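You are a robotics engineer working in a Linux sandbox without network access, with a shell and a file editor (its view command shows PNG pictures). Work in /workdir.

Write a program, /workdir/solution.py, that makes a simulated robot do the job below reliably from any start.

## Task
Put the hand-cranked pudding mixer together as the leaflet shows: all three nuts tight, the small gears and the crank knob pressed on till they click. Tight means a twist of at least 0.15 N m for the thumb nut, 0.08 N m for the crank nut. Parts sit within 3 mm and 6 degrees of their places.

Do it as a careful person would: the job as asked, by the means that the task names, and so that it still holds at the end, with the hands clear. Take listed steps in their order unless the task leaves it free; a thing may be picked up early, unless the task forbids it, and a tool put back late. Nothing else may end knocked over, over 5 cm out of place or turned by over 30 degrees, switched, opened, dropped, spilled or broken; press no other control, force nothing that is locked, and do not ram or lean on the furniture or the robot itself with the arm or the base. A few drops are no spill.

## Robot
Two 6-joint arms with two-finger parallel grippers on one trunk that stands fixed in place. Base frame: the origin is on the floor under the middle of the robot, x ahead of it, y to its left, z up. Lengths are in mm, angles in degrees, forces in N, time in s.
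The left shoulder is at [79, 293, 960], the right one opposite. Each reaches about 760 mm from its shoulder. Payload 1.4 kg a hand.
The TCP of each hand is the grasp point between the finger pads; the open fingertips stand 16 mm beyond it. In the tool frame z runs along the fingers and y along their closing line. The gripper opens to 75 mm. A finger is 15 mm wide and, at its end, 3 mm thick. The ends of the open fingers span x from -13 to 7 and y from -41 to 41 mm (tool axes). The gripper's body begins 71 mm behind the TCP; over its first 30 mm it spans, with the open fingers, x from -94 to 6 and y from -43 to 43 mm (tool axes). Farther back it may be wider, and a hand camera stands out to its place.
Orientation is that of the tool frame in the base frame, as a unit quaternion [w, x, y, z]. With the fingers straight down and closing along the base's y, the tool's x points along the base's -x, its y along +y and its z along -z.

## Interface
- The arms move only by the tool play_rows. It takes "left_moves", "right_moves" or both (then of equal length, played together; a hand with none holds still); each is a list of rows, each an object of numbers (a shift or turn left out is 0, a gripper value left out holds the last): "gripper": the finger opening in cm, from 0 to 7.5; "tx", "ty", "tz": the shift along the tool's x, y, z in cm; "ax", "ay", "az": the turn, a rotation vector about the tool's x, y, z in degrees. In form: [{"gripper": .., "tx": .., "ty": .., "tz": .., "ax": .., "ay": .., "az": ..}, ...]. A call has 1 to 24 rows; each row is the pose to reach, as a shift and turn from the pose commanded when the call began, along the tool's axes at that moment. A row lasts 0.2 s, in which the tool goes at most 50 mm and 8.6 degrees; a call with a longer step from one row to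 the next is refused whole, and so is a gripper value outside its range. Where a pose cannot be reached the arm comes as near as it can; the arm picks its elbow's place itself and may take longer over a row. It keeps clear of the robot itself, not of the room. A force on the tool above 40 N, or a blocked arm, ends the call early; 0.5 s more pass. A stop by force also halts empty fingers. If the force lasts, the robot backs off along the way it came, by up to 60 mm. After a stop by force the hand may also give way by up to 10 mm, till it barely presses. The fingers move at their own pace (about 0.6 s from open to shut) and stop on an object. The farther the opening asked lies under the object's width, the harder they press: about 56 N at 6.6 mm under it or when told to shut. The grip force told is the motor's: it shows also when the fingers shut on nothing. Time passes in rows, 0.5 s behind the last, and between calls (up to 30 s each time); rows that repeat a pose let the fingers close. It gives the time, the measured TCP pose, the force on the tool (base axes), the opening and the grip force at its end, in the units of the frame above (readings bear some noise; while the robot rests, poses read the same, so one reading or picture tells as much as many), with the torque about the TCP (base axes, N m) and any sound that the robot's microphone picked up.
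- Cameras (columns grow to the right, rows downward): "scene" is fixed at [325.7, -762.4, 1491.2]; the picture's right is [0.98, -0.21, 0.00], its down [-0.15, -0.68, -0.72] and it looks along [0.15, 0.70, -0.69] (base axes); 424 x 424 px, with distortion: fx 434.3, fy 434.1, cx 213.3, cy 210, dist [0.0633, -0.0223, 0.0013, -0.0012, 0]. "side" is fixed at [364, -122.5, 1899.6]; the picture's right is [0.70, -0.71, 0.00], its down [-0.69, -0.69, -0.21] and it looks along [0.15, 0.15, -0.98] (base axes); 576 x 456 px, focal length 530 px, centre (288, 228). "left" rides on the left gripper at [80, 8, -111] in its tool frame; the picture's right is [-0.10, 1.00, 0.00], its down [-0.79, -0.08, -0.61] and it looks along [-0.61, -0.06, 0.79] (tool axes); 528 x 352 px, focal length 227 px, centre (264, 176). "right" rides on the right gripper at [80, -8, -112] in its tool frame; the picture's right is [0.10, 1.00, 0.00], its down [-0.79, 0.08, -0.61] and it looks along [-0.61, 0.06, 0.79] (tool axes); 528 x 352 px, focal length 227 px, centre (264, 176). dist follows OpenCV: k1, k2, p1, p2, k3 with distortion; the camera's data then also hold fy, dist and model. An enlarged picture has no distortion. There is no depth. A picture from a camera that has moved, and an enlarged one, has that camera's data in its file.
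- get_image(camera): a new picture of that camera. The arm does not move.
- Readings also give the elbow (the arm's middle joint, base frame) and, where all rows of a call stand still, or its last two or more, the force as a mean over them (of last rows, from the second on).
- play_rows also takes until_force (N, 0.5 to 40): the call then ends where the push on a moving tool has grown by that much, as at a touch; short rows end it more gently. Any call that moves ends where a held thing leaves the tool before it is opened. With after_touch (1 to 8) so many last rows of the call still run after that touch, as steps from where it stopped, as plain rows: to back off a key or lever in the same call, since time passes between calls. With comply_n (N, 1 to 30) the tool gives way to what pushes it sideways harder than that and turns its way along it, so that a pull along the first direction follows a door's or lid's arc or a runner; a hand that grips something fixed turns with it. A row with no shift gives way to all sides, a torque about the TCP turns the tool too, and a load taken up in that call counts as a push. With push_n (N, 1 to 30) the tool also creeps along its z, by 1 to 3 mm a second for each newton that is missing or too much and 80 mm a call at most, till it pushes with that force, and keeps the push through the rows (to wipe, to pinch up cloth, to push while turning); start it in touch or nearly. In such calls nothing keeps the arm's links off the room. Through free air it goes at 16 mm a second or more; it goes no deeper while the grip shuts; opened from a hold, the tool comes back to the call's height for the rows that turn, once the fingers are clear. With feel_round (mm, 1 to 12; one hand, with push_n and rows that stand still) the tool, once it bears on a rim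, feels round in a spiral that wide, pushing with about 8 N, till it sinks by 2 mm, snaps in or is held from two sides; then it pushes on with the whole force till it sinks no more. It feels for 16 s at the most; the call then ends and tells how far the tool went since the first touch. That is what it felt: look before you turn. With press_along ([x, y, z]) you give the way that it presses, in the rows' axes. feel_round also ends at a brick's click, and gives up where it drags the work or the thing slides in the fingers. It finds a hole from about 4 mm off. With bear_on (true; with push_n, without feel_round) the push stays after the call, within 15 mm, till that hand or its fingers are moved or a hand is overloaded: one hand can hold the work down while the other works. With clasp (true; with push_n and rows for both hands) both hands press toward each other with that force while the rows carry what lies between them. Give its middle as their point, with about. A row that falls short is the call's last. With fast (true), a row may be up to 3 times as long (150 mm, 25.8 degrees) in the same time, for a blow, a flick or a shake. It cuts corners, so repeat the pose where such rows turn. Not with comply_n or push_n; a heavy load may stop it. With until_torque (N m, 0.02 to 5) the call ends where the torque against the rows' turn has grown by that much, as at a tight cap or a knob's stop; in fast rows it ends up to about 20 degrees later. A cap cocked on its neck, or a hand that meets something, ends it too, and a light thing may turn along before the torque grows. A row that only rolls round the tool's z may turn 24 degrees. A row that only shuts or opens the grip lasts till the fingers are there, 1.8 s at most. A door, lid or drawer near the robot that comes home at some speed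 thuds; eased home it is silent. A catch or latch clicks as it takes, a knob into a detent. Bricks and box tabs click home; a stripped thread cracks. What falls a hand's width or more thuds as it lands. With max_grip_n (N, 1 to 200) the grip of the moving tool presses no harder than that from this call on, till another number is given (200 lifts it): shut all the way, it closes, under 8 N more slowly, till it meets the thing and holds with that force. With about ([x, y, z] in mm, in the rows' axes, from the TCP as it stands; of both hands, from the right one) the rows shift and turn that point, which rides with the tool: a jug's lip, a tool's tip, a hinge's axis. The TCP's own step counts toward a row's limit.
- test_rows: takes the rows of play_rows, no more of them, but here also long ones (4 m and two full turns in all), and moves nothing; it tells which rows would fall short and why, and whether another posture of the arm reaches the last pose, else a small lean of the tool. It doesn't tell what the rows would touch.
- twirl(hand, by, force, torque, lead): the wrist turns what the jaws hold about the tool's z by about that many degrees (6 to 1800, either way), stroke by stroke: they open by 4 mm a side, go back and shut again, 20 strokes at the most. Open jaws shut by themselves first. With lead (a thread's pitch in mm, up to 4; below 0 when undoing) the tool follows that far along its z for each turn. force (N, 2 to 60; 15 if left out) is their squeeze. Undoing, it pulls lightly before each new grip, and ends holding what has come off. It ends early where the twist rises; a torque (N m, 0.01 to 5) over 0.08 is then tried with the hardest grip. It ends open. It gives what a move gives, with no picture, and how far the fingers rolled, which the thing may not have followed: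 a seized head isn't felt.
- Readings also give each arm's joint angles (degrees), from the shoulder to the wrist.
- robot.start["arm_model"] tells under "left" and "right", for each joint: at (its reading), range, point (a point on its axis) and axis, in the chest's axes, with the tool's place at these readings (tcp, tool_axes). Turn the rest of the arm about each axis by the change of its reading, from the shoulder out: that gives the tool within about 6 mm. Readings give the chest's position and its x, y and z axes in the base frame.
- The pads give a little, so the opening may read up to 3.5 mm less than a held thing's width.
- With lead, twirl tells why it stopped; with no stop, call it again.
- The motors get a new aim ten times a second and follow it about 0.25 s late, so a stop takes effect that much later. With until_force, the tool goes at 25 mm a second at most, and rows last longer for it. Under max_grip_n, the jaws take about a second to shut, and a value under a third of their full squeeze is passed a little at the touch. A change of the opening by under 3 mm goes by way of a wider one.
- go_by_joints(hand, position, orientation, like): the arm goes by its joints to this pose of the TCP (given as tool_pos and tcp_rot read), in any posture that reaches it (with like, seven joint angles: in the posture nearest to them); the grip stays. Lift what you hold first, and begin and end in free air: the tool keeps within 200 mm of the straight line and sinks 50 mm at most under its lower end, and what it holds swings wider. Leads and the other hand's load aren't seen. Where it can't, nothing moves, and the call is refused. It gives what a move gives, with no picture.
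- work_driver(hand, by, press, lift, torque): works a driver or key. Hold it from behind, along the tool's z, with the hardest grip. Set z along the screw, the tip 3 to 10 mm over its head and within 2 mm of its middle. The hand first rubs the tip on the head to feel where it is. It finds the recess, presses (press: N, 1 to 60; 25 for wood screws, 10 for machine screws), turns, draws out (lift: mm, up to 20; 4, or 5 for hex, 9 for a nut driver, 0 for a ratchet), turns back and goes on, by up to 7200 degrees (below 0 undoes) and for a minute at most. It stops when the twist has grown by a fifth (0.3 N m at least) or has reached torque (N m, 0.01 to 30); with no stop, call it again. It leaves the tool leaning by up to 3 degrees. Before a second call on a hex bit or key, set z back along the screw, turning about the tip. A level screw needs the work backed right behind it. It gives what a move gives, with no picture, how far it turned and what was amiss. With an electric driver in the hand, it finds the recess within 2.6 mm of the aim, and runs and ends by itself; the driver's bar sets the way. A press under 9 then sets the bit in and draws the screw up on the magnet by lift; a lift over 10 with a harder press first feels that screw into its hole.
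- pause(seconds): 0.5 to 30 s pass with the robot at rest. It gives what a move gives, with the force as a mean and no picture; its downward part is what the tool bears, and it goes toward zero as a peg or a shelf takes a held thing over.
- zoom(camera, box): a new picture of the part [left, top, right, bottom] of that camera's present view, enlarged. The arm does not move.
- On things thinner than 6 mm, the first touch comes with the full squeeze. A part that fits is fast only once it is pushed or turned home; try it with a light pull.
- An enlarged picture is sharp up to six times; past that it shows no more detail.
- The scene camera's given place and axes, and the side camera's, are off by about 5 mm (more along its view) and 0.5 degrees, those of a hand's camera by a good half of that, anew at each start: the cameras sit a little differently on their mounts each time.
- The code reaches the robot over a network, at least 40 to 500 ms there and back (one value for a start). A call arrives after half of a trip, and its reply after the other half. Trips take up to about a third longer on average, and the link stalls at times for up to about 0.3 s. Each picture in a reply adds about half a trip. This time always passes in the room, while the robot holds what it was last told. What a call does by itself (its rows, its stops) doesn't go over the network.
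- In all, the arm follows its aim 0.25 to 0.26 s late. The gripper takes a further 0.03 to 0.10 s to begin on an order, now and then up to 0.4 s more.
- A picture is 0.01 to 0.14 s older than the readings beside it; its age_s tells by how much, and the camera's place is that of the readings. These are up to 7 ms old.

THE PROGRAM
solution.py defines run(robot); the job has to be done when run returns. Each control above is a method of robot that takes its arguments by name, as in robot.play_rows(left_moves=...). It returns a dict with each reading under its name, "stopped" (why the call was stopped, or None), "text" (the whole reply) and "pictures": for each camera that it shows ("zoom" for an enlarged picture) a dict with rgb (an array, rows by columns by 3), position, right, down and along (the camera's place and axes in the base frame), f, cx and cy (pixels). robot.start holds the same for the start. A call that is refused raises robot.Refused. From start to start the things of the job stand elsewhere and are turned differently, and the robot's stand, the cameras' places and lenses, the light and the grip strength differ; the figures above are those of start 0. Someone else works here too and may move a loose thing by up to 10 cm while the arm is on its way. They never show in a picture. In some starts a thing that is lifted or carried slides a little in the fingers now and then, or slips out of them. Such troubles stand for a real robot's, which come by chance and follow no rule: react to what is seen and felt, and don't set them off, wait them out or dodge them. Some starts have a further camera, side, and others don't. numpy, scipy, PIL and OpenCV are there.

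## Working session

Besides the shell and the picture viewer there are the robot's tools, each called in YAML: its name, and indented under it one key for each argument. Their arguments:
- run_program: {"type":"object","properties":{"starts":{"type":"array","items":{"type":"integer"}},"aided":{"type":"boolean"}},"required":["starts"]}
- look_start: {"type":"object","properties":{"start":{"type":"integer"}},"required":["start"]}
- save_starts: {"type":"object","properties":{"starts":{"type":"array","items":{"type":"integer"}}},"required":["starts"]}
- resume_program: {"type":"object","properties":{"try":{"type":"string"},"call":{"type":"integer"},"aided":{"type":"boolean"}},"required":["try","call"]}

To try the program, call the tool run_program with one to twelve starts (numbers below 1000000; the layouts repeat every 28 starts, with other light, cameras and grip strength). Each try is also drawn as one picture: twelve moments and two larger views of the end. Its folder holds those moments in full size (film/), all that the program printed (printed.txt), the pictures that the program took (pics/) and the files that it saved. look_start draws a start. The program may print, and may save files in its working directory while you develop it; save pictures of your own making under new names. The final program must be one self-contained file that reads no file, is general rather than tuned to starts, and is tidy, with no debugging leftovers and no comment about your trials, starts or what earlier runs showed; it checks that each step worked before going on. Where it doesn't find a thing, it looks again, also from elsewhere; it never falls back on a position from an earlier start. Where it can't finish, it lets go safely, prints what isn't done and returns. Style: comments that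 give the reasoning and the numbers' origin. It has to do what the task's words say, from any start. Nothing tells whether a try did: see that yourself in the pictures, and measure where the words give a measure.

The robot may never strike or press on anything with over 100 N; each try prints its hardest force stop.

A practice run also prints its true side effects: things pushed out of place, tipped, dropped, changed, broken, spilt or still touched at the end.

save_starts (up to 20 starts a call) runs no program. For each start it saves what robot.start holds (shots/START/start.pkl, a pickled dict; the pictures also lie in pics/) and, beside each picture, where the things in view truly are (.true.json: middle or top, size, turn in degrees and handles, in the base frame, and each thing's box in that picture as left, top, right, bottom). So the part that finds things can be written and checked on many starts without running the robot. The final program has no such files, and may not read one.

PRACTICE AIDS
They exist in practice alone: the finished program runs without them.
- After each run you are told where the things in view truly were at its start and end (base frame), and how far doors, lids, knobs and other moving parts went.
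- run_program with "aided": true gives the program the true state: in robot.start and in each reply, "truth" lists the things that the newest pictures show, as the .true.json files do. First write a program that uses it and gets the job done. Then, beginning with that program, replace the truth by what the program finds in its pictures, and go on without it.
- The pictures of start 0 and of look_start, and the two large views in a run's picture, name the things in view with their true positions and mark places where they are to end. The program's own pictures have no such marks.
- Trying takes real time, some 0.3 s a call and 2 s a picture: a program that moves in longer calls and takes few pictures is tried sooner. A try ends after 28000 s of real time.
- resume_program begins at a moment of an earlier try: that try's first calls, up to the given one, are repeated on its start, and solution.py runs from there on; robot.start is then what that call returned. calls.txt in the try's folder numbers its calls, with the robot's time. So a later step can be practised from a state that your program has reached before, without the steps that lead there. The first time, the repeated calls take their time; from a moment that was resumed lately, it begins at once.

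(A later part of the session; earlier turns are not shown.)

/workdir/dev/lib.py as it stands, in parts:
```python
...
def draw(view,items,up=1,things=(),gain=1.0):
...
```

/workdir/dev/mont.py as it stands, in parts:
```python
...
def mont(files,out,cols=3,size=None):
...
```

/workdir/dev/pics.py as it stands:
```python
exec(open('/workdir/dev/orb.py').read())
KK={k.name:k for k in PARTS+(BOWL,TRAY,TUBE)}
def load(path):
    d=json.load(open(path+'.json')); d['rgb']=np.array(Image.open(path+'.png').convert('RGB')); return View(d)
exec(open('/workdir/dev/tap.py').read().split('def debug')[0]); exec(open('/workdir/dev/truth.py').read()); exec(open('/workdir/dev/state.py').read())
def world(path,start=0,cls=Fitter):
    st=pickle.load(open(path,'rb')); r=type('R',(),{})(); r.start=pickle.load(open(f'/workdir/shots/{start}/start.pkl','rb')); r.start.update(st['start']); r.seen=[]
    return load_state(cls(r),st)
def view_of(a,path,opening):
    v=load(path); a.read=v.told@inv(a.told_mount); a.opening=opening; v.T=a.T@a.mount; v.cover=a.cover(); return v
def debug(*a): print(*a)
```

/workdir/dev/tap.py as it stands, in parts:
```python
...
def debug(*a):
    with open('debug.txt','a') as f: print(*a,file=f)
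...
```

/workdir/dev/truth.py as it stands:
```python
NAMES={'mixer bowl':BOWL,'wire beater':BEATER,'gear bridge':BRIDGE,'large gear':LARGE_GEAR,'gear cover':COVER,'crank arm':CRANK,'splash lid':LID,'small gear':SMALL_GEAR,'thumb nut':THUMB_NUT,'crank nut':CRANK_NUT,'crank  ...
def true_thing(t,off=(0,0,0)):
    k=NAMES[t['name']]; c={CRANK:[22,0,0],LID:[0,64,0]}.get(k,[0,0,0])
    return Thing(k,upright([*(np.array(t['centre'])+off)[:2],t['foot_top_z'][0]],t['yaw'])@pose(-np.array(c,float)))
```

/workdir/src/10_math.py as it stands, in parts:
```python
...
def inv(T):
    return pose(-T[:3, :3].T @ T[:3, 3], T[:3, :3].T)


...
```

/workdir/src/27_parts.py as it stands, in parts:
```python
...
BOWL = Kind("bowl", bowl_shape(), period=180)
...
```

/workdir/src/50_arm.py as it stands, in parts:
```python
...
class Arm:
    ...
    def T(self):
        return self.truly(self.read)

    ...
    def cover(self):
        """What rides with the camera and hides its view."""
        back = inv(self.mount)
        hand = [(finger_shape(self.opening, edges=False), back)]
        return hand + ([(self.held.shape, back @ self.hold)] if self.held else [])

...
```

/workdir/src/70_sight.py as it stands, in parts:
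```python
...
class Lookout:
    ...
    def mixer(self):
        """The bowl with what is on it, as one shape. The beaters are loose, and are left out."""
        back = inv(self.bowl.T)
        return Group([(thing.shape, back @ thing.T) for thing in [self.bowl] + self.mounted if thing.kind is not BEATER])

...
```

```bash
cd /workdir && cat > dev/log.sh <<'E'
#!/bin/bash
# log.sh run_start  -> the main events
grep -E "^(FETCH|ASIDE|WORKPLACE|BOWL|TROUBLE|   truth|SURVEY|SEATED|WIND|THE END|bearer|== STATE trouble|Traceback)|STUCK" runs/$1/debug.txt | awk '/^STUCK/{n++;next}{if(n)print "  stuck x" n; n=0; print}' | sed 's/  */ /g; s/\[ /[/g; s/ \]/]/g' | cut -c1-${2:-200}
E
chmod +x dev/log.sh; dev/log.sh 034_start2 250
```

```text
SURVEY off: ['splash lid (5, 0)', 'splash lid (5, 0)', 'beater (5, 0)', 'large gear (5, 1)'] missing []
WORKPLACE 2.3 [543. 105. 720.] [403. 60. 720.] 90 ['crank knob', 'small gear']
ASIDE small gear [369. 72. 720.] left 0 0 0.8 [420. 220. 720.] 123
TROUBLE the small gear is not where it was
== STATE trouble1 call 182 t 588
 truth: mixer bowl [549.0, 99.0, 776.0] y-90.0 t0; small gear [280.0, -150.0, 728.0] y27.0 t0; small gear [346.0, 143.0, 728.0] y-178.0 t0
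WORKPLACE 2.2 [543. 104. 721.] [418. 44. 721.] 90 ['crank knob']
ASIDE crank knob [374. 155. 720.] left 0 0 1.0 [400. 200. 720.] 135
BOWL [10.01 2.48 0.79 0. -0.12 -1.11]
FETCH beater [319. -322. 724.] right 0 0.5
SEATED beater 0.75 [0.27 0.41 -0.92 0.1 0. 0.14] true [-0. 0.5 0.] y180 t0
FETCH beater [615. -75. 720.] right 30 2.5
SEATED beater 0.74 [1.09 -0.84 -0.9 -0.06 -0.1 0.24] true [0. -0.4 0.] y-91 t0
FETCH bridge [372. 433. 724.] left 0 0.2
 stuck x12
TROUBLE the bridge does not go on
== STATE trouble2 call 427 t 938
 truth: mixer bowl [434.0, 42.0, 776.0] y-91.0 t0; gear bridge [438.0, 41.0, 862.0] y-84.0 t1
FETCH bridge [373. 433. 726.] left 0 0.2
FETCH thumb nut [302. -38. 720.] left 0 1.4
SEATED thumb nut 0.76 [0.06 0.07 0.14 0.27 0.06 0.1] true [0. -1.3 -0.] y110 t0
WIND left 0 220
ASIDE thumb nut [568. -301. 724.] right 0 1 5.4 [340. -120. 724.] 10
FETCH thumb nut [339. -120. 724.] right 0 0.4
 stuck x1
SEATED thumb nut 0.86 [-0.07 -0.08 0.37 0.15 0.14 -0.69] true [0.5 0.4 -0.] y-71 t0
WIND right 0 220
FETCH small gear [340. 148. 720.] right 0 1.0
SEATED small gear 0.77 [0.02 -0.72 -0.06 0.66 0.16 -0.07] true [-0.3 0.6 0.5] y179 t0
FETCH small gear [276. -147. 720.] left 20 4.9
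TROUBLE the left arm has no clear way to [279. -146. 768.]
== STATE trouble3 call 783 t 1684
 truth: mixer bowl [438.0, 43.0, 776.0] y-97.0 t0
FETCH small gear [276. -147. 720.] left 20 6.9
SEATED small gear 0.65 [-0.72 -0.3 0.68 0.07 0.04 -0.13] true [-0.8 0.1 0.5] y29 t0
FETCH large gear [672. -207. 720.] right 30 2.6
SEATED large gear 0.79 [0.05 -0.26 -0.84 -0.21 -0.25 -0.06] true [-0. 0. -0.] y0 t0
FETCH cover [438. -213. 724.] right 20 2.2
bearer 0.64 [-0.65 0.11 0.76 0.08 0.26 0.12]
FETCH crank arm [567. -398. 720.] right 20 1.9
SEATED crank arm 0.82 [-0.15 0.16 0.22 0.77 1.75 0.16] true [1.2 0.2 0.] y-1 t2
FETCH crank nut [296. 231. 720.] left 0 0.3
TROUBLE the left arm was stopped on its way: stopped in row 8 (left hand): the held thing left the tool; the commanded pose is now the measured one
== STATE trouble4 call 953 t 1891
 truth: mixer bowl [438.0, 43.0, 776.0] y-97.0 t0; crank nut [287.0, 179.0, 726.0] y163.0 t180
FETCH crank nut [279. 185. 720.] left 0 0.5
 stuck x1
SEATED crank nut 0.71 [-0.17 0.48 -8.58 0.45 0.87 0.16] true [-0. 0. -7.] y169 t179
WIND left 10 220
TROUBLE the crank nut is no longer on its stud
== STATE trouble5 call 1010 t 1960
 truth: mixer bowl [438.0, 43.0, 776.0] y-97.0 t0; crank nut [438.0, 43.0, 859.0] y-93.0 t179
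TROUBLE not to be found: crank nut
== STATE trouble6 call 1219 t 2223
 truth: mixer bowl [438.0, 43.0, 776.0] y-97.0 t0; crank nut [438.0, 43.0, 859.0] y-93.0 t179
TROUBLE not to be found: crank nut
== STATE trouble7 call 1429 t 2487
 truth: mixer bowl [438.0, 43.0, 776.0] y-97.0 t0; crank nut [438.0, 43.0, 859.0] y-93.0 t179
TROUBLE not to be found: crank nut
== STATE trouble8 call 1639 t 2760
 truth: mixer bowl [438.0, 43.0, 776.0] y-97.0 t0; crank nut [438.0, 43.0, 859.0] y-93.0 t179
TROUBLE not to be found: crank nut
== STATE trouble9 call 1849 t 3071
 truth: mixer bowl [438.0, 43.0, 776.0] y-97.0 t0; crank nut [438.0, 43.0, 859.0] y-93.0 t179
TROUBLE not to be found: crank nut
== STATE trouble10 call 2059 t 3462
 truth: mixer bowl [438.0, 43.0, 776.0] y-97.0 t0; crank nut [438.0, 43.0, 859.0] y-93.0 t179
TROUBLE not to be found: crank nut
== STATE trouble11 call 2269 t 3868
 truth: mixer bowl [438.0, 43.0, 776.0] y-97.0 t0; crank nut [438.0, 43.0, 859.0] y-93.0 t179
THE END ['crank nut', 'crank knob', 'splash lid']
```

```bash
cd /workdir && for s in 5 8; do echo "#### $s"; dev/log.sh 034_start$s 150 | grep -v "truth:\|STATE" | uniq | head -75; done
```

```text
#### 5
SURVEY off: ['tray (19, 90)'] missing []
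WORKPLACE 4.4 [539. 208. 720.] [384. 133. 720.] 90 ['thumb nut', 'large gear', 'small gear']
ASIDE thumb nut [297. 173. 720.] left 0 0 0.8 [400. 420. 724.] 62
ASIDE large gear [384. 230. 720.] left 0 0 2.2 [320. 280. 720.] 133
ASIDE small gear [397. 102. 720.] left 0 0 1.6 [460. 420. 724.] 64
BOWL [11.83 -3.74 0.22 0.02 -2.01 -2.3]
FETCH beater [535. -288. 720.] right 20 1.7
SEATED beater 0.81 [0.78 -0.83 -0.88 -0.12 -0.22 -0.13] true [-0.1 -0.6 0.] y-90 t0
FETCH beater [625. -168. 720.] right 30 2.5
SEATED beater 0.75 [1.16 -0.59 -0.78 -0.14 -0.11 0.21] true [0.1 -0.3 0.] y1 t0
FETCH bridge [310. 510. 724.] left 0 0.3
SEATED bridge 0.81 [0.43 -0.53 0.07 -0.35 0.09 0.06] true [0.1 -1. 0.] y-180 t0
FETCH thumb nut [356. -203. 724.] right 0 0.0
SEATED thumb nut 0.76 [-0. -0.26 -0.36 0.06 -0.16 0.1] true [0.7 -0.2 0.] y-90 t0
WIND left 0 220
FETCH thumb nut [399. 421. 726.] left 0 0.0
SEATED thumb nut 0.77 [-0.34 0.4 0.6 -0.05 -0.26 -0.23] true [0.8 -0.5 0.] y169 t0
WIND left 0 220
FETCH small gear [459. 420. 724.] left 0 0.2
SEATED small gear 0.8 [-0.55 -0.1 -0.09 0.09 -0.39 0.14] true [-0.2 -0.6 0.5] y91 t0
FETCH small gear [379. -58. 724.] left 0 0.6
SEATED small gear 0.71 [0.2 -0.51 -0.21 0.28 0.11 -0.06] true [0.3 -0.6 0.5] y90 t0
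FETCH large gear [320. 280. 720.] left 0 0.7
 stuck x1
SEATED large gear 0.78 [-0.31 0.06 -1.43 -0.08 -0. -0.32] true [0.1 -1. -0.] y60 t0
FETCH cover [445. -51. 724.] left 10 1.4
TROUBLE the left arm has no clear way to [397. 130. 900.]
TROUBLE the left arm has no clear way to [449. -50. 759.]
THE END ['cover', 'crank arm', 'crank nut', 'crank knob', 'splash lid']
#### 8
SURVEY off: ['beater (6, 1)'] missing []
WORKPLACE 2.2 [550. 44. 720.] [395. 89. 720.] 75 ['crank nut']
ASIDE crank nut [326. 53. 720.] left 0 0 0.4 [420. 240. 724.] 33
TROUBLE the crank nut is not where it was
WORKPLACE 2.2 [550. 44. 720.] [395. 89. 720.] 75 ['crank nut']
ASIDE crank nut [386. 6. 720.] left 0 0 0.6 [420. 240. 724.] 63
BOWL [6.67 3.16 -0.54 0.16 0.07 1.34]
FETCH beater [287. -271. 720.] right 10 0.9
SEATED beater 0.73 [0.93 -0.81 -1.28 -0.13 -0.06 0.41] true [0.1 -0.6 0.] y-180 t0
FETCH beater [697. -290. 720.] right 38 3.2
SEATED beater 0.72 [1.11 -0.93 -0.41 -0.18 -0.67 -0.29] true [0.1 -0.6 0.] y90 t0
FETCH bridge [340. 330. 724.] left 0 0.1
FETCH thumb nut [365. -440. 720.] right 0 0.0
SEATED thumb nut 0.77 [0.24 -0.09 -0.73 -0.02 -0.22 0.46] true [-0.1 0.1 0.] y110 t0
WIND left 0 220
FETCH thumb nut [303. -3. 720.] right 45 7.4
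SEATED thumb nut 0.75 [-0.08 -1.01 -0.31 0.1 0.19 -0.03] true [-0.4 -1.3 0.] y70 t0
WIND left 0 220
FETCH small gear [622. -262. 720.] right 20 1.7
 stuck x1
SEATED small gear 0.61 [0.92 -0.09 0.37 0. 0.04 0.41] true [0.8 0. 0.5] y0 t0
FETCH small gear [378. -369. 724.] right 20 4.5
SEATED small gear 0.61 [0.4 -0.42 0.65 -0.04 0. 0.32] true [0.4 -0.8 0.5] y90 t0
FETCH large gear [651. -196. 720.] right 30 2.6
SEATED large gear 0.64 [-0.03 -0.45 -0.93 -0.14 -0.43 0.16] true [0.3 -1. 0.] y180 t0
FETCH cover [446. -298. 724.] right 20 2.2
bearer 0.62 [-0.03 0.04 0.14 0.13 -0.19 0.34]
FETCH crank arm [481. -416. 720.] right 10 2.2
 stuck x12
TROUBLE the crank arm does not go on
bearer 0.64 [-0.23 0.43 0.69 0.51 0.13 0.11]
FETCH crank arm [482. -414. 721.] right 10 4.2
 stuck x12
TROUBLE the crank arm does not go on
bearer 0.61 [-0.33 0.41 0.79 0.45 -0.01 1.1]
FETCH crank arm [486. -412. 721.] right 38 6.9
 stuck x12
TROUBLE the crank arm does not go on
bearer 0.64 [-0.42 0.55 0.77 0.41 0.27 -0.53]
FETCH crank arm [477. -412. 720.] right 38 8.9
 stuck x12
TROUBLE the crank arm does not go on
bearer 0.58 [-1.2 0.31 1.09 0.31 0.42 -0.71]
FETCH crank arm [478. -413. 720.] right 10 7.4
 stuck x12
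TROUBLE the crank arm does not go on
bearer 0.64 [-0.55 0.67 0.89 0.54 0.28 0.85]
ASIDE crank arm [479. -413. 721.] right 0 1 7.6 [308. 1. 720.] -112
ASIDE crank arm [310. 4. 718.] left 0 1 5.8 [356. 278. 724.] 81
TROUBLE the left arm has no clear way to [289. -42. 769.]
bearer 0.63 [-0.44 0.62 0.63 0.55 0.3 0.1]
ASIDE crank arm [310. 4. 718.] left -12 1 6.7 [356. 278. 724.] 81
FETCH crank arm [357. 276. 724.] left 0 0.7
 stuck x4
SEATED crank arm 0.81 [-0.55 0.71 -0.58 -0.48 -0.92 0.04] true [-1.8 0.2 -1.] y-1 t2
FETCH crank nut [418. 240. 725.] left 0 1.6
 stuck x1
SEATED crank nut 0.85 [0.82 0.96 0.11 -0.13 0.1 0.4] true [0. 0. 0.] y30 t0
WIND left 0 220
bearer 0.65 [1.11 -0.72 -0.41 0.25 -0.22 -1.32]
FETCH crank knob [402. -43. 720.] right 0 2.1
TROUBLE the crank knob is not where it was
bearer 0.66 [0.9 -0.69 -0.41 0.24 -0.23 -0.08]
FETCH crank knob [402. -44. 720.] right 0 4.2
TROUBLE the crank knob is not where it was
bearer 0.67 [0.95 -0.69 -0.41 0.43 -0.26 0.1]
FETCH crank knob [401. -45. 720.] right 53 4.8
 stuck x1
TROUBLE the bowl is not where it was
bearer 0.7 [1.06 -0.08 -0.8 0.55 0.02 9.33]
FETCH crank knob [403. -45. 720.] right 0 6.2
TROUBLE the crank knob is not where it was
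bearer 0.69 [0.97 -0.07 -0.88 0.37 -0.08 0.1]
FETCH crank knob [401. -45. 720.] right 50 6.7
TROUBLE the right arm has no clear way to [406. -54. 784.]
```

```bash
cd /workdir && sq(){ sed 's/  */ /g; s/\[ /[/g; s/ \]/]/g' | cut -c1-170; }; echo "### bridge s2"; grep -A400 -m1 "FETCH bridge" runs/034_start2/debug.txt | sed -n '1,42p' | sq; echo "### crank s8"; grep -A400 -m1 "FETCH crank arm" runs/034_start8/debug.txt | grep -E "^  at|STUCK|^held" | sed -n '1,36p' | sq
```

```text
### bridge s2
FETCH bridge [372. 433. 724.] left 0 0.2
look bridge 0.76 [0.64 0.08 1.72 0.06 -0.74 -0.12]
down [-0.8 -0.8 0.02 0.18 -0.04 -0.03]
look bridge 0.76 [-0.3 0.47 -0.42 -0.03 0.36 0.08]
shut [-0.69 -1.17 0.44 0.21 0.07 0.26] 7.2 57.1
held 0.75 [0.14 0.03 0.55 -0.28 -0.32 -0.13] 7.2
held 0.72 [-0.02 -0.09 0.02 0.16 -0.15 -0.05] 7.2
mixer 0.63 [-1.19 0.21 2.21 -0.22 0.13 -1.21] 722.5
align [1.58 0.33 -1.9 0.01 -0.15 1.24] [1.26 0.29 -2.75 0.31 0.22 -0.15]
held 0.7 [-0.01 -0.07 -0.08 -0.09 0.07 -0.05] 7.2
mixer 0.66 [-0.38 -0.07 -0.12 0.01 0.07 2.85] 722.4
align [-0.25 0.24 -0.26 0.34 0.11 -2.57] [1.63 0.12 -2.22 0.36 0.19 0.06]
held 0.7 [-0.25 -0.23 0.05 0.45 -0.49 0.15] 7.2
mixer 0.61 [-0.37 -0.2 -1.1 0.09 0.02 -3.02] 721.3
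 at [-0.85 -1.59 19.79 -0.39 1.25 2.78] F [4.4 -1.8 4.5] true [0.1 -2. 20.] y-179 t1
STUCK 0 [0. 0.] [-0.85 -1.59]
held 0.7 [-0.01 0.26 -0.01 -0.36 0.04 -0.02] 7.2
mixer 0.63 [0.24 0.49 0.37 -0.01 -0.04 6.14] 721.6
align [0.22 -1.42 1.06 0.05 -0.13 -6.05] [1.48 0.07 -2.04 0.18 0.2 0.08]
held 0.72 [-0.07 0.04 0.01 -0.01 -0.1 -0.03] 7.2
mixer 0.67 [0.32 0.64 -1.13 0.06 0.05 -0.] 720.5
 at [-0.36 1.45 22.06 -0.12 0.12 -0.13] F [4.4 -3.8 9.3] true [-1. 1.7 22.] y-177 t1
STUCK 1 [0. 0.25] [-0.36 1.7]
held 0.71 [-0. 0.05 0.02 -0.05 -0.03 -0.01] 7.2
mixer 0.65 [-0. -0.88 1.97 -0.06 -0.07 -0.] 722.5
align [0.03 0.71 -2.1 0.1 0.09 -0.04] [1.26 -0.15 -2.69 0.15 0.22 -0.]
held 0.71 [-0.05 0.07 -0.02 -0.08 -0.11 -0.06] 7.2
mixer 0.63 [-0.48 0.41 -1.44 0. 0.08 -2.06] 721.0
 at [-0.32 -0.46 22. -0.5 0.11 2.08] F [4.2 -3.3 6.6] true [-0.3 0. 22.] y-177 t1
STUCK 2 [0.25 0.] [-0.07 -0.46]
held 0.69 [0.01 -0.07 -0.05 -0.03 -0.03 -0.03] 7.2
mixer 0.65 [-0.24 -0.4 0.83 0.03 0.04 0.] 721.9
align [-0. -0.17 1.34 0.1 -0.17 0.1] [0.91 -0.29 -2.54 0.16 0.26 0.02]
held 0.71 [-0.08 0.04 0.02 0.02 -0.06 -0.08] 7.2
mixer 0.66 [0.67 0.43 -1.19 -0.01 0.01 -0.] 720.7
 at [-0.77 0.01 22.02 -0.33 0.1 0.22] F [2.1 -1.6 7.4] true [-0.5 -0.2 22.] y-179 t1
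STUCK 3 [0.5 0.25] [-0.27 0.26]
held 0.68 [-0. 0. -0.01 -0.04 -0.09 -0.02] 7.2
mixer 0.62 [-0.16 -0.45 1.82 -0.05 -0.14 2.55] 722.5
align [1.38 0.8 -1.02 0.13 0.05 -2.54] [1.45 -0.54 -3.15 0.22 0.34 0.07]
held 0.7 [0.03 0.14 -0.02 -0.12 0.06 0.] 7.2
mixer 0.65 [-0.12 0.61 -1.54 0.02 0.13 0.] 720.9
### crank s8
held 0.54 [1.59 -0.22 -1.13 0.07 0.93 -0.24] 14.9
held 0.62 [0.76 0.07 -0.72 -0.23 1.03 -0.01] 14.9
held 0.59 [-0.06 -0. -0.01 0.09 -0.05 -0.07] 14.9
held 0.6 [0.06 0.01 -0.05 0.02 0.08 -0.05] 14.9
held 0.63 [-0.15 0.03 0.06 -0.11 -0.09 -0.] 14.9
 at [0.05 -0.61 12.72 -0.19 -0.77 0.24] F [1.6 1.1 12.5] true [1.6 -1.3 9.] y-1 t3
STUCK 0 [0. 0.] [0.05 -0.61]
held 0.61 [-0.09 0.01 0.12 0.06 -0.12 0.] 14.9
held 0.62 [0.04 0.01 -0.05 -0.01 0.03 -0.05] 14.9
 at [-0.76 -0.04 12.54 -0.13 -0.48 -0.12] F [1.1 1.3 13.2] true [-0.5 -1.4 9.] y-1 t3
STUCK 1 [0. 0.5] [-0.76 0.46]
held 0.62 [0.03 -0. -0.05 -0.01 -0.01 -0.01] 14.9
held 0.62 [-0.03 -0. 0.02 0.06 -0.03 -0.02] 14.9
 at [-0.43 0.26 12.59 -0.17 -0.51 -0.06] F [1.3 1.1 12.4] true [0.6 -0.9 9.] y-1 t3
STUCK 2 [0.75 0.5] [0.32 0.76]
held 0.62 [-0.02 0.02 0.04 -0.04 -0.06 -0.] 14.9
held 0.63 [0.11 -0.02 -0.18 0.09 0.12 -0.04] 14.9
 at [-0.88 0.18 12.69 -0.15 -0.26 0.11] F [0.4 1.4 12.9] true [-0.3 -1.1 9.] y-1 t3
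STUCK 3 [1. -0.5] [0.12 -0.32]
held 0.61 [-0.18 0.01 0.21 -0.13 -0.19 0.07] 14.9
held 0.62 [0.15 0.03 -0.12 -0.05 0.12 -0.04] 14.9
 at [-0.4 -1.06 12.7 -0.13 -0.49 0.06] F [1.3 1.1 12.3] true [0.4 -2. 9.] y-1 t3
STUCK 4 [1.5 -0.25] [1.1 -1.31]
held 0.62 [0.07 -0.01 -0.16 0. 0.04 0.01] 14.9
held 0.62 [-0.1 0.03 0.12 0.08 -0.09 -0.07] 14.9
 at [-0.69 0.67 12.48 -0.11 -0.36 0.08] F [1. 2.1 12.] true [-0. -0.4 9.] y-1 t3
STUCK 5 [-1.5 -0.75] [-2.19 -0.08]
held 0.61 [-0.1 -0.04 0.04 0.01 -0.12 0.05] 14.9
held 0.61 [0.09 -0.02 -0.04 0.02 0.06 0.01] 14.9
 at [-0.38 -1.13 12.66 -0.06 -0.36 0.04] F [0. -0.6 11.8] true [0.1 -2.1 9.] y-1 t3
STUCK 6 [1.5 0.75] [1.12 -0.38]
held 0.63 [0.02 0.02 -0.06 -0.05 0.01 -0.03] 14.9
held 0.59 [-0.05 -0.01 0.02 0.06 -0.05 0.01] 14.9
 at [-0.47 0.33 12.64 -0.14 -0.53 0.12] F [0.9 0.8 12.4] true [0.6 -0.2 9.] y-1 t3
STUCK 7 [0.25 1.75] [-0.22 2.08]
held 0.6 [0.05 -0. -0.04 -0.02 0.01 -0.01] 14.9
```

```bash
cd /workdir && sq(){ sed 's/  */ /g; s/\[ /[/g; s/ \]/]/g' | cut -c1-150; }; dev/log.sh 034_start11 140 | grep -v "truth:" | head -48; grep -A200 -m1 "^WIND" runs/034_start11/debug.txt | grep -E "stroke|height" | head -24 | sq
```

```text
SURVEY off: ['beater (8, 0)'] missing []
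WORKPLACE 3.9 [600. 31. 720.] [415. 61. 720.] 68 ['crank knob', 'large gear']
ASIDE large gear [402. -11. 720.] left 0 0 2.1 [400. 220. 720.] 54
ASIDE crank knob [432. 134. 720.] left 0 0 2.0 [520. 280. 724.] 30
BOWL [12.46 -9.89 0. -0.31 -1.95 -2.98]
FETCH beater [458. -272. 724.] right 0 0.3
SEATED beater 0.79 [0.27 0.86 -1.1 0.06 -0.05 -0.03] true [-0.2 0.3 0.] y-1 t0
FETCH beater [722. -194. 720.] right 45 3.9
SEATED beater 0.64 [1.39 -0.43 -0.4 -0.22 -0.68 0.35] true [-0.2 0.7 0.] y90 t0
FETCH bridge [473. 383. 724.] left 0 0.2
 stuck x1
FETCH thumb nut [474. -171. 724.] right 0 0.0
 stuck x3
SEATED thumb nut 0.85 [0.71 -1.37 -1.18 0.15 -0.26 1.2] true [-0.8 -0.8 0.] y51 t0
WIND right 0 220
TROUBLE the thumb nut does not wind down
== STATE trouble1 call 548 t 1179
WIND right 0 220
TROUBLE the thumb nut does not wind down
== STATE trouble2 call 682 t 1332
WIND right 0 220
TROUBLE the thumb nut does not wind down
== STATE trouble3 call 816 t 1472
WORKPLACE 0.1 [423. 37. 720.] [403. 52. 720.] 60 []
BOWL [1.77 2.38 0.75 0.68 -0.54 0.01]
WIND right 0 220
FETCH thumb nut [416. -143. 724.] right 30 5.0
SEATED thumb nut 0.81 [0.57 1.02 -0.62 0.27 0.16 0.91] true [-0.5 -0.3 -0.] y30 t0
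WIND left 0 220
FETCH small gear [466. -414. 720.] right 0 1.2
SEATED small gear 0.65 [0.77 -0.01 -0.23 0.24 0.27 -0.1] true [-1. 0.2 0.5] y59 t0
FETCH small gear [379. -72. 720.] right 45 6.6
TROUBLE the small gear can't be made out in the fingers
== STATE trouble4 call 1043 t 1822
FETCH small gear [376. -72. 720.] right 45 8.6
TROUBLE the small gear can't be made out in the fingers
== STATE trouble5 call 1083 t 1876
FETCH small gear [375. -72. 720.] right 45 8.8
TROUBLE the small gear can't be made out in the fingers
== STATE trouble6 call 1123 t 1930
ASIDE small gear [374. -68. 720.] right 53 0 17.3 [580. 120. 720.] -7
FETCH small gear [579. 122. 721.] left 20 2.2
SEATED small gear 0.69 [0.45 -0.03 0.53 -0.17 -0.08 -0.36] true [0.2 -0.7 0.5] y89 t0
FETCH large gear [401. 220. 719.] left 0 0.4
SEATED large gear 0.65 [-0.25 -0.11 -0.73 0.27 0. 0.04] true [-0. -0. -0.] y-60 t0
FETCH cover [549. -199. 724.] right 10 1.2
bearer 0.67 [-0.52 0.24 0.41 -0.13 0.66 0.46]
FETCH crank arm [568. -417. 720.] right 20 3.0
 stroke 220 False 26.6 [-0.06, -0.03, 0.08] 
 height 9.1 [0.1 0.4 6.5] y150 t0
 stroke 219 False 27.3 [-0.03, 0.02, 0.06] 
 height 8.5 [0.1 0.9 5.5] y-67 t0
 stroke 219 False 27.3 [-0.01, -0.03, 0.07] 
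 height 7.9 [0.1 0.9 5.5] y74 t0
 stroke 219 False 26.6 [-0.08, 0.02, 0.07] 
 height 7.0 [0.1 0.9 4.5] y-147 t0
 stroke 219 False 26.6 [-0.13, 0.08, 0.03] 
 height 5.7 [0.1 0.9 3.5] y-2 t0
 stroke 219 False 27.3 [0.04, -0.11, 0.04] 
 height 5.3 [-0.8 0.4 2.5] y142 t0
 stroke 219 False 26.9 [-0.07, 0.03, 0.06] 
 height 3.9 [0.1 0.9 2.5] y-78 t0
 stroke 219 False 26.6 [-0.09, 0.04, 0.06] 
 height 3.4 [-0.4 0.6 1.5] y61 t0
 stroke 219 False 26.6 [-0.08, 0.06, 0.0] 
 height 2.5 [-0.4 0.8 0.5] y-153 t0
 stroke 219 False 26.6 [-0.04, 0.05, 0.05] 
 height 1.6 [0.5 0.8 -0.5] y1 t0
 stroke 13 True 26.6 [0.06, 0.05, -0.04] and): the torque grew by the amount
 height 1.6 [0.5 0.6 -0.5] y-2 t0
 stroke 3 True 26.9 [-0.03, 0.08, -0.09] and): the torque grew by the amount
 height 2.1 [-0.4 -0.5 -0.5] y2 t0
```

```bash
cd /workdir && cat >> dev/pics.py <<'E'
def at_state(run,tag,n=2,back=0):
    d=f'/workdir/runs/{run}'; L=world(f'{d}/state_{tag}.pkl'); calls=pickle.load(open(f'{d}/state_{tag}.pkl','rb'))['calls']
    fs=[f[:-5] for f in sorted(glob.glob(d+'/pics/*.json'),key=lambda f:int(f.split('/')[-1].split('_')[0])) if '.true' not in f and int(f.split('/')[-1].split('_')[0])<=calls]
    a=L.busy; fs=fs[len(fs)-n-back:len(fs)-back]
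    return L,a,[view_of(a,f,a.opening) for f in fs]
def overlay(L,a,v,up=1,gain=1,extra=()):
    items=[(L.mixer(),L.bowl.T)]+([(a.held.shape,v.T@inv(a.mount)@a.hold)] if a.held else [])+list(extra)
    v=copy.copy(v); v.cover=v.cover[:1]
    return draw(v,items,up,gain=gain)
E
cat > /tmp/t1.py <<'E'
exec(open('/workdir/dev/pics.py').read())
ims=[]
for run,tag in(('034_start2','trouble2'),('034_start8','trouble2'),('034_start11','trouble4'),('034_start11','trouble7')):
    L,a,vs=at_state(run,tag); print(a.held.kind.name)
    ims+=[overlay(L,a,vs[0]),vs[1].rgb,overlay(L,a,vs[1])]
mont(ims,'/tmp/a.png',3,1.2)
E
OMP_NUM_THREADS=1 timeout 100 python3 /tmp/t1.py
```

```text
bridge
crank arm
small gear
splash lid
```

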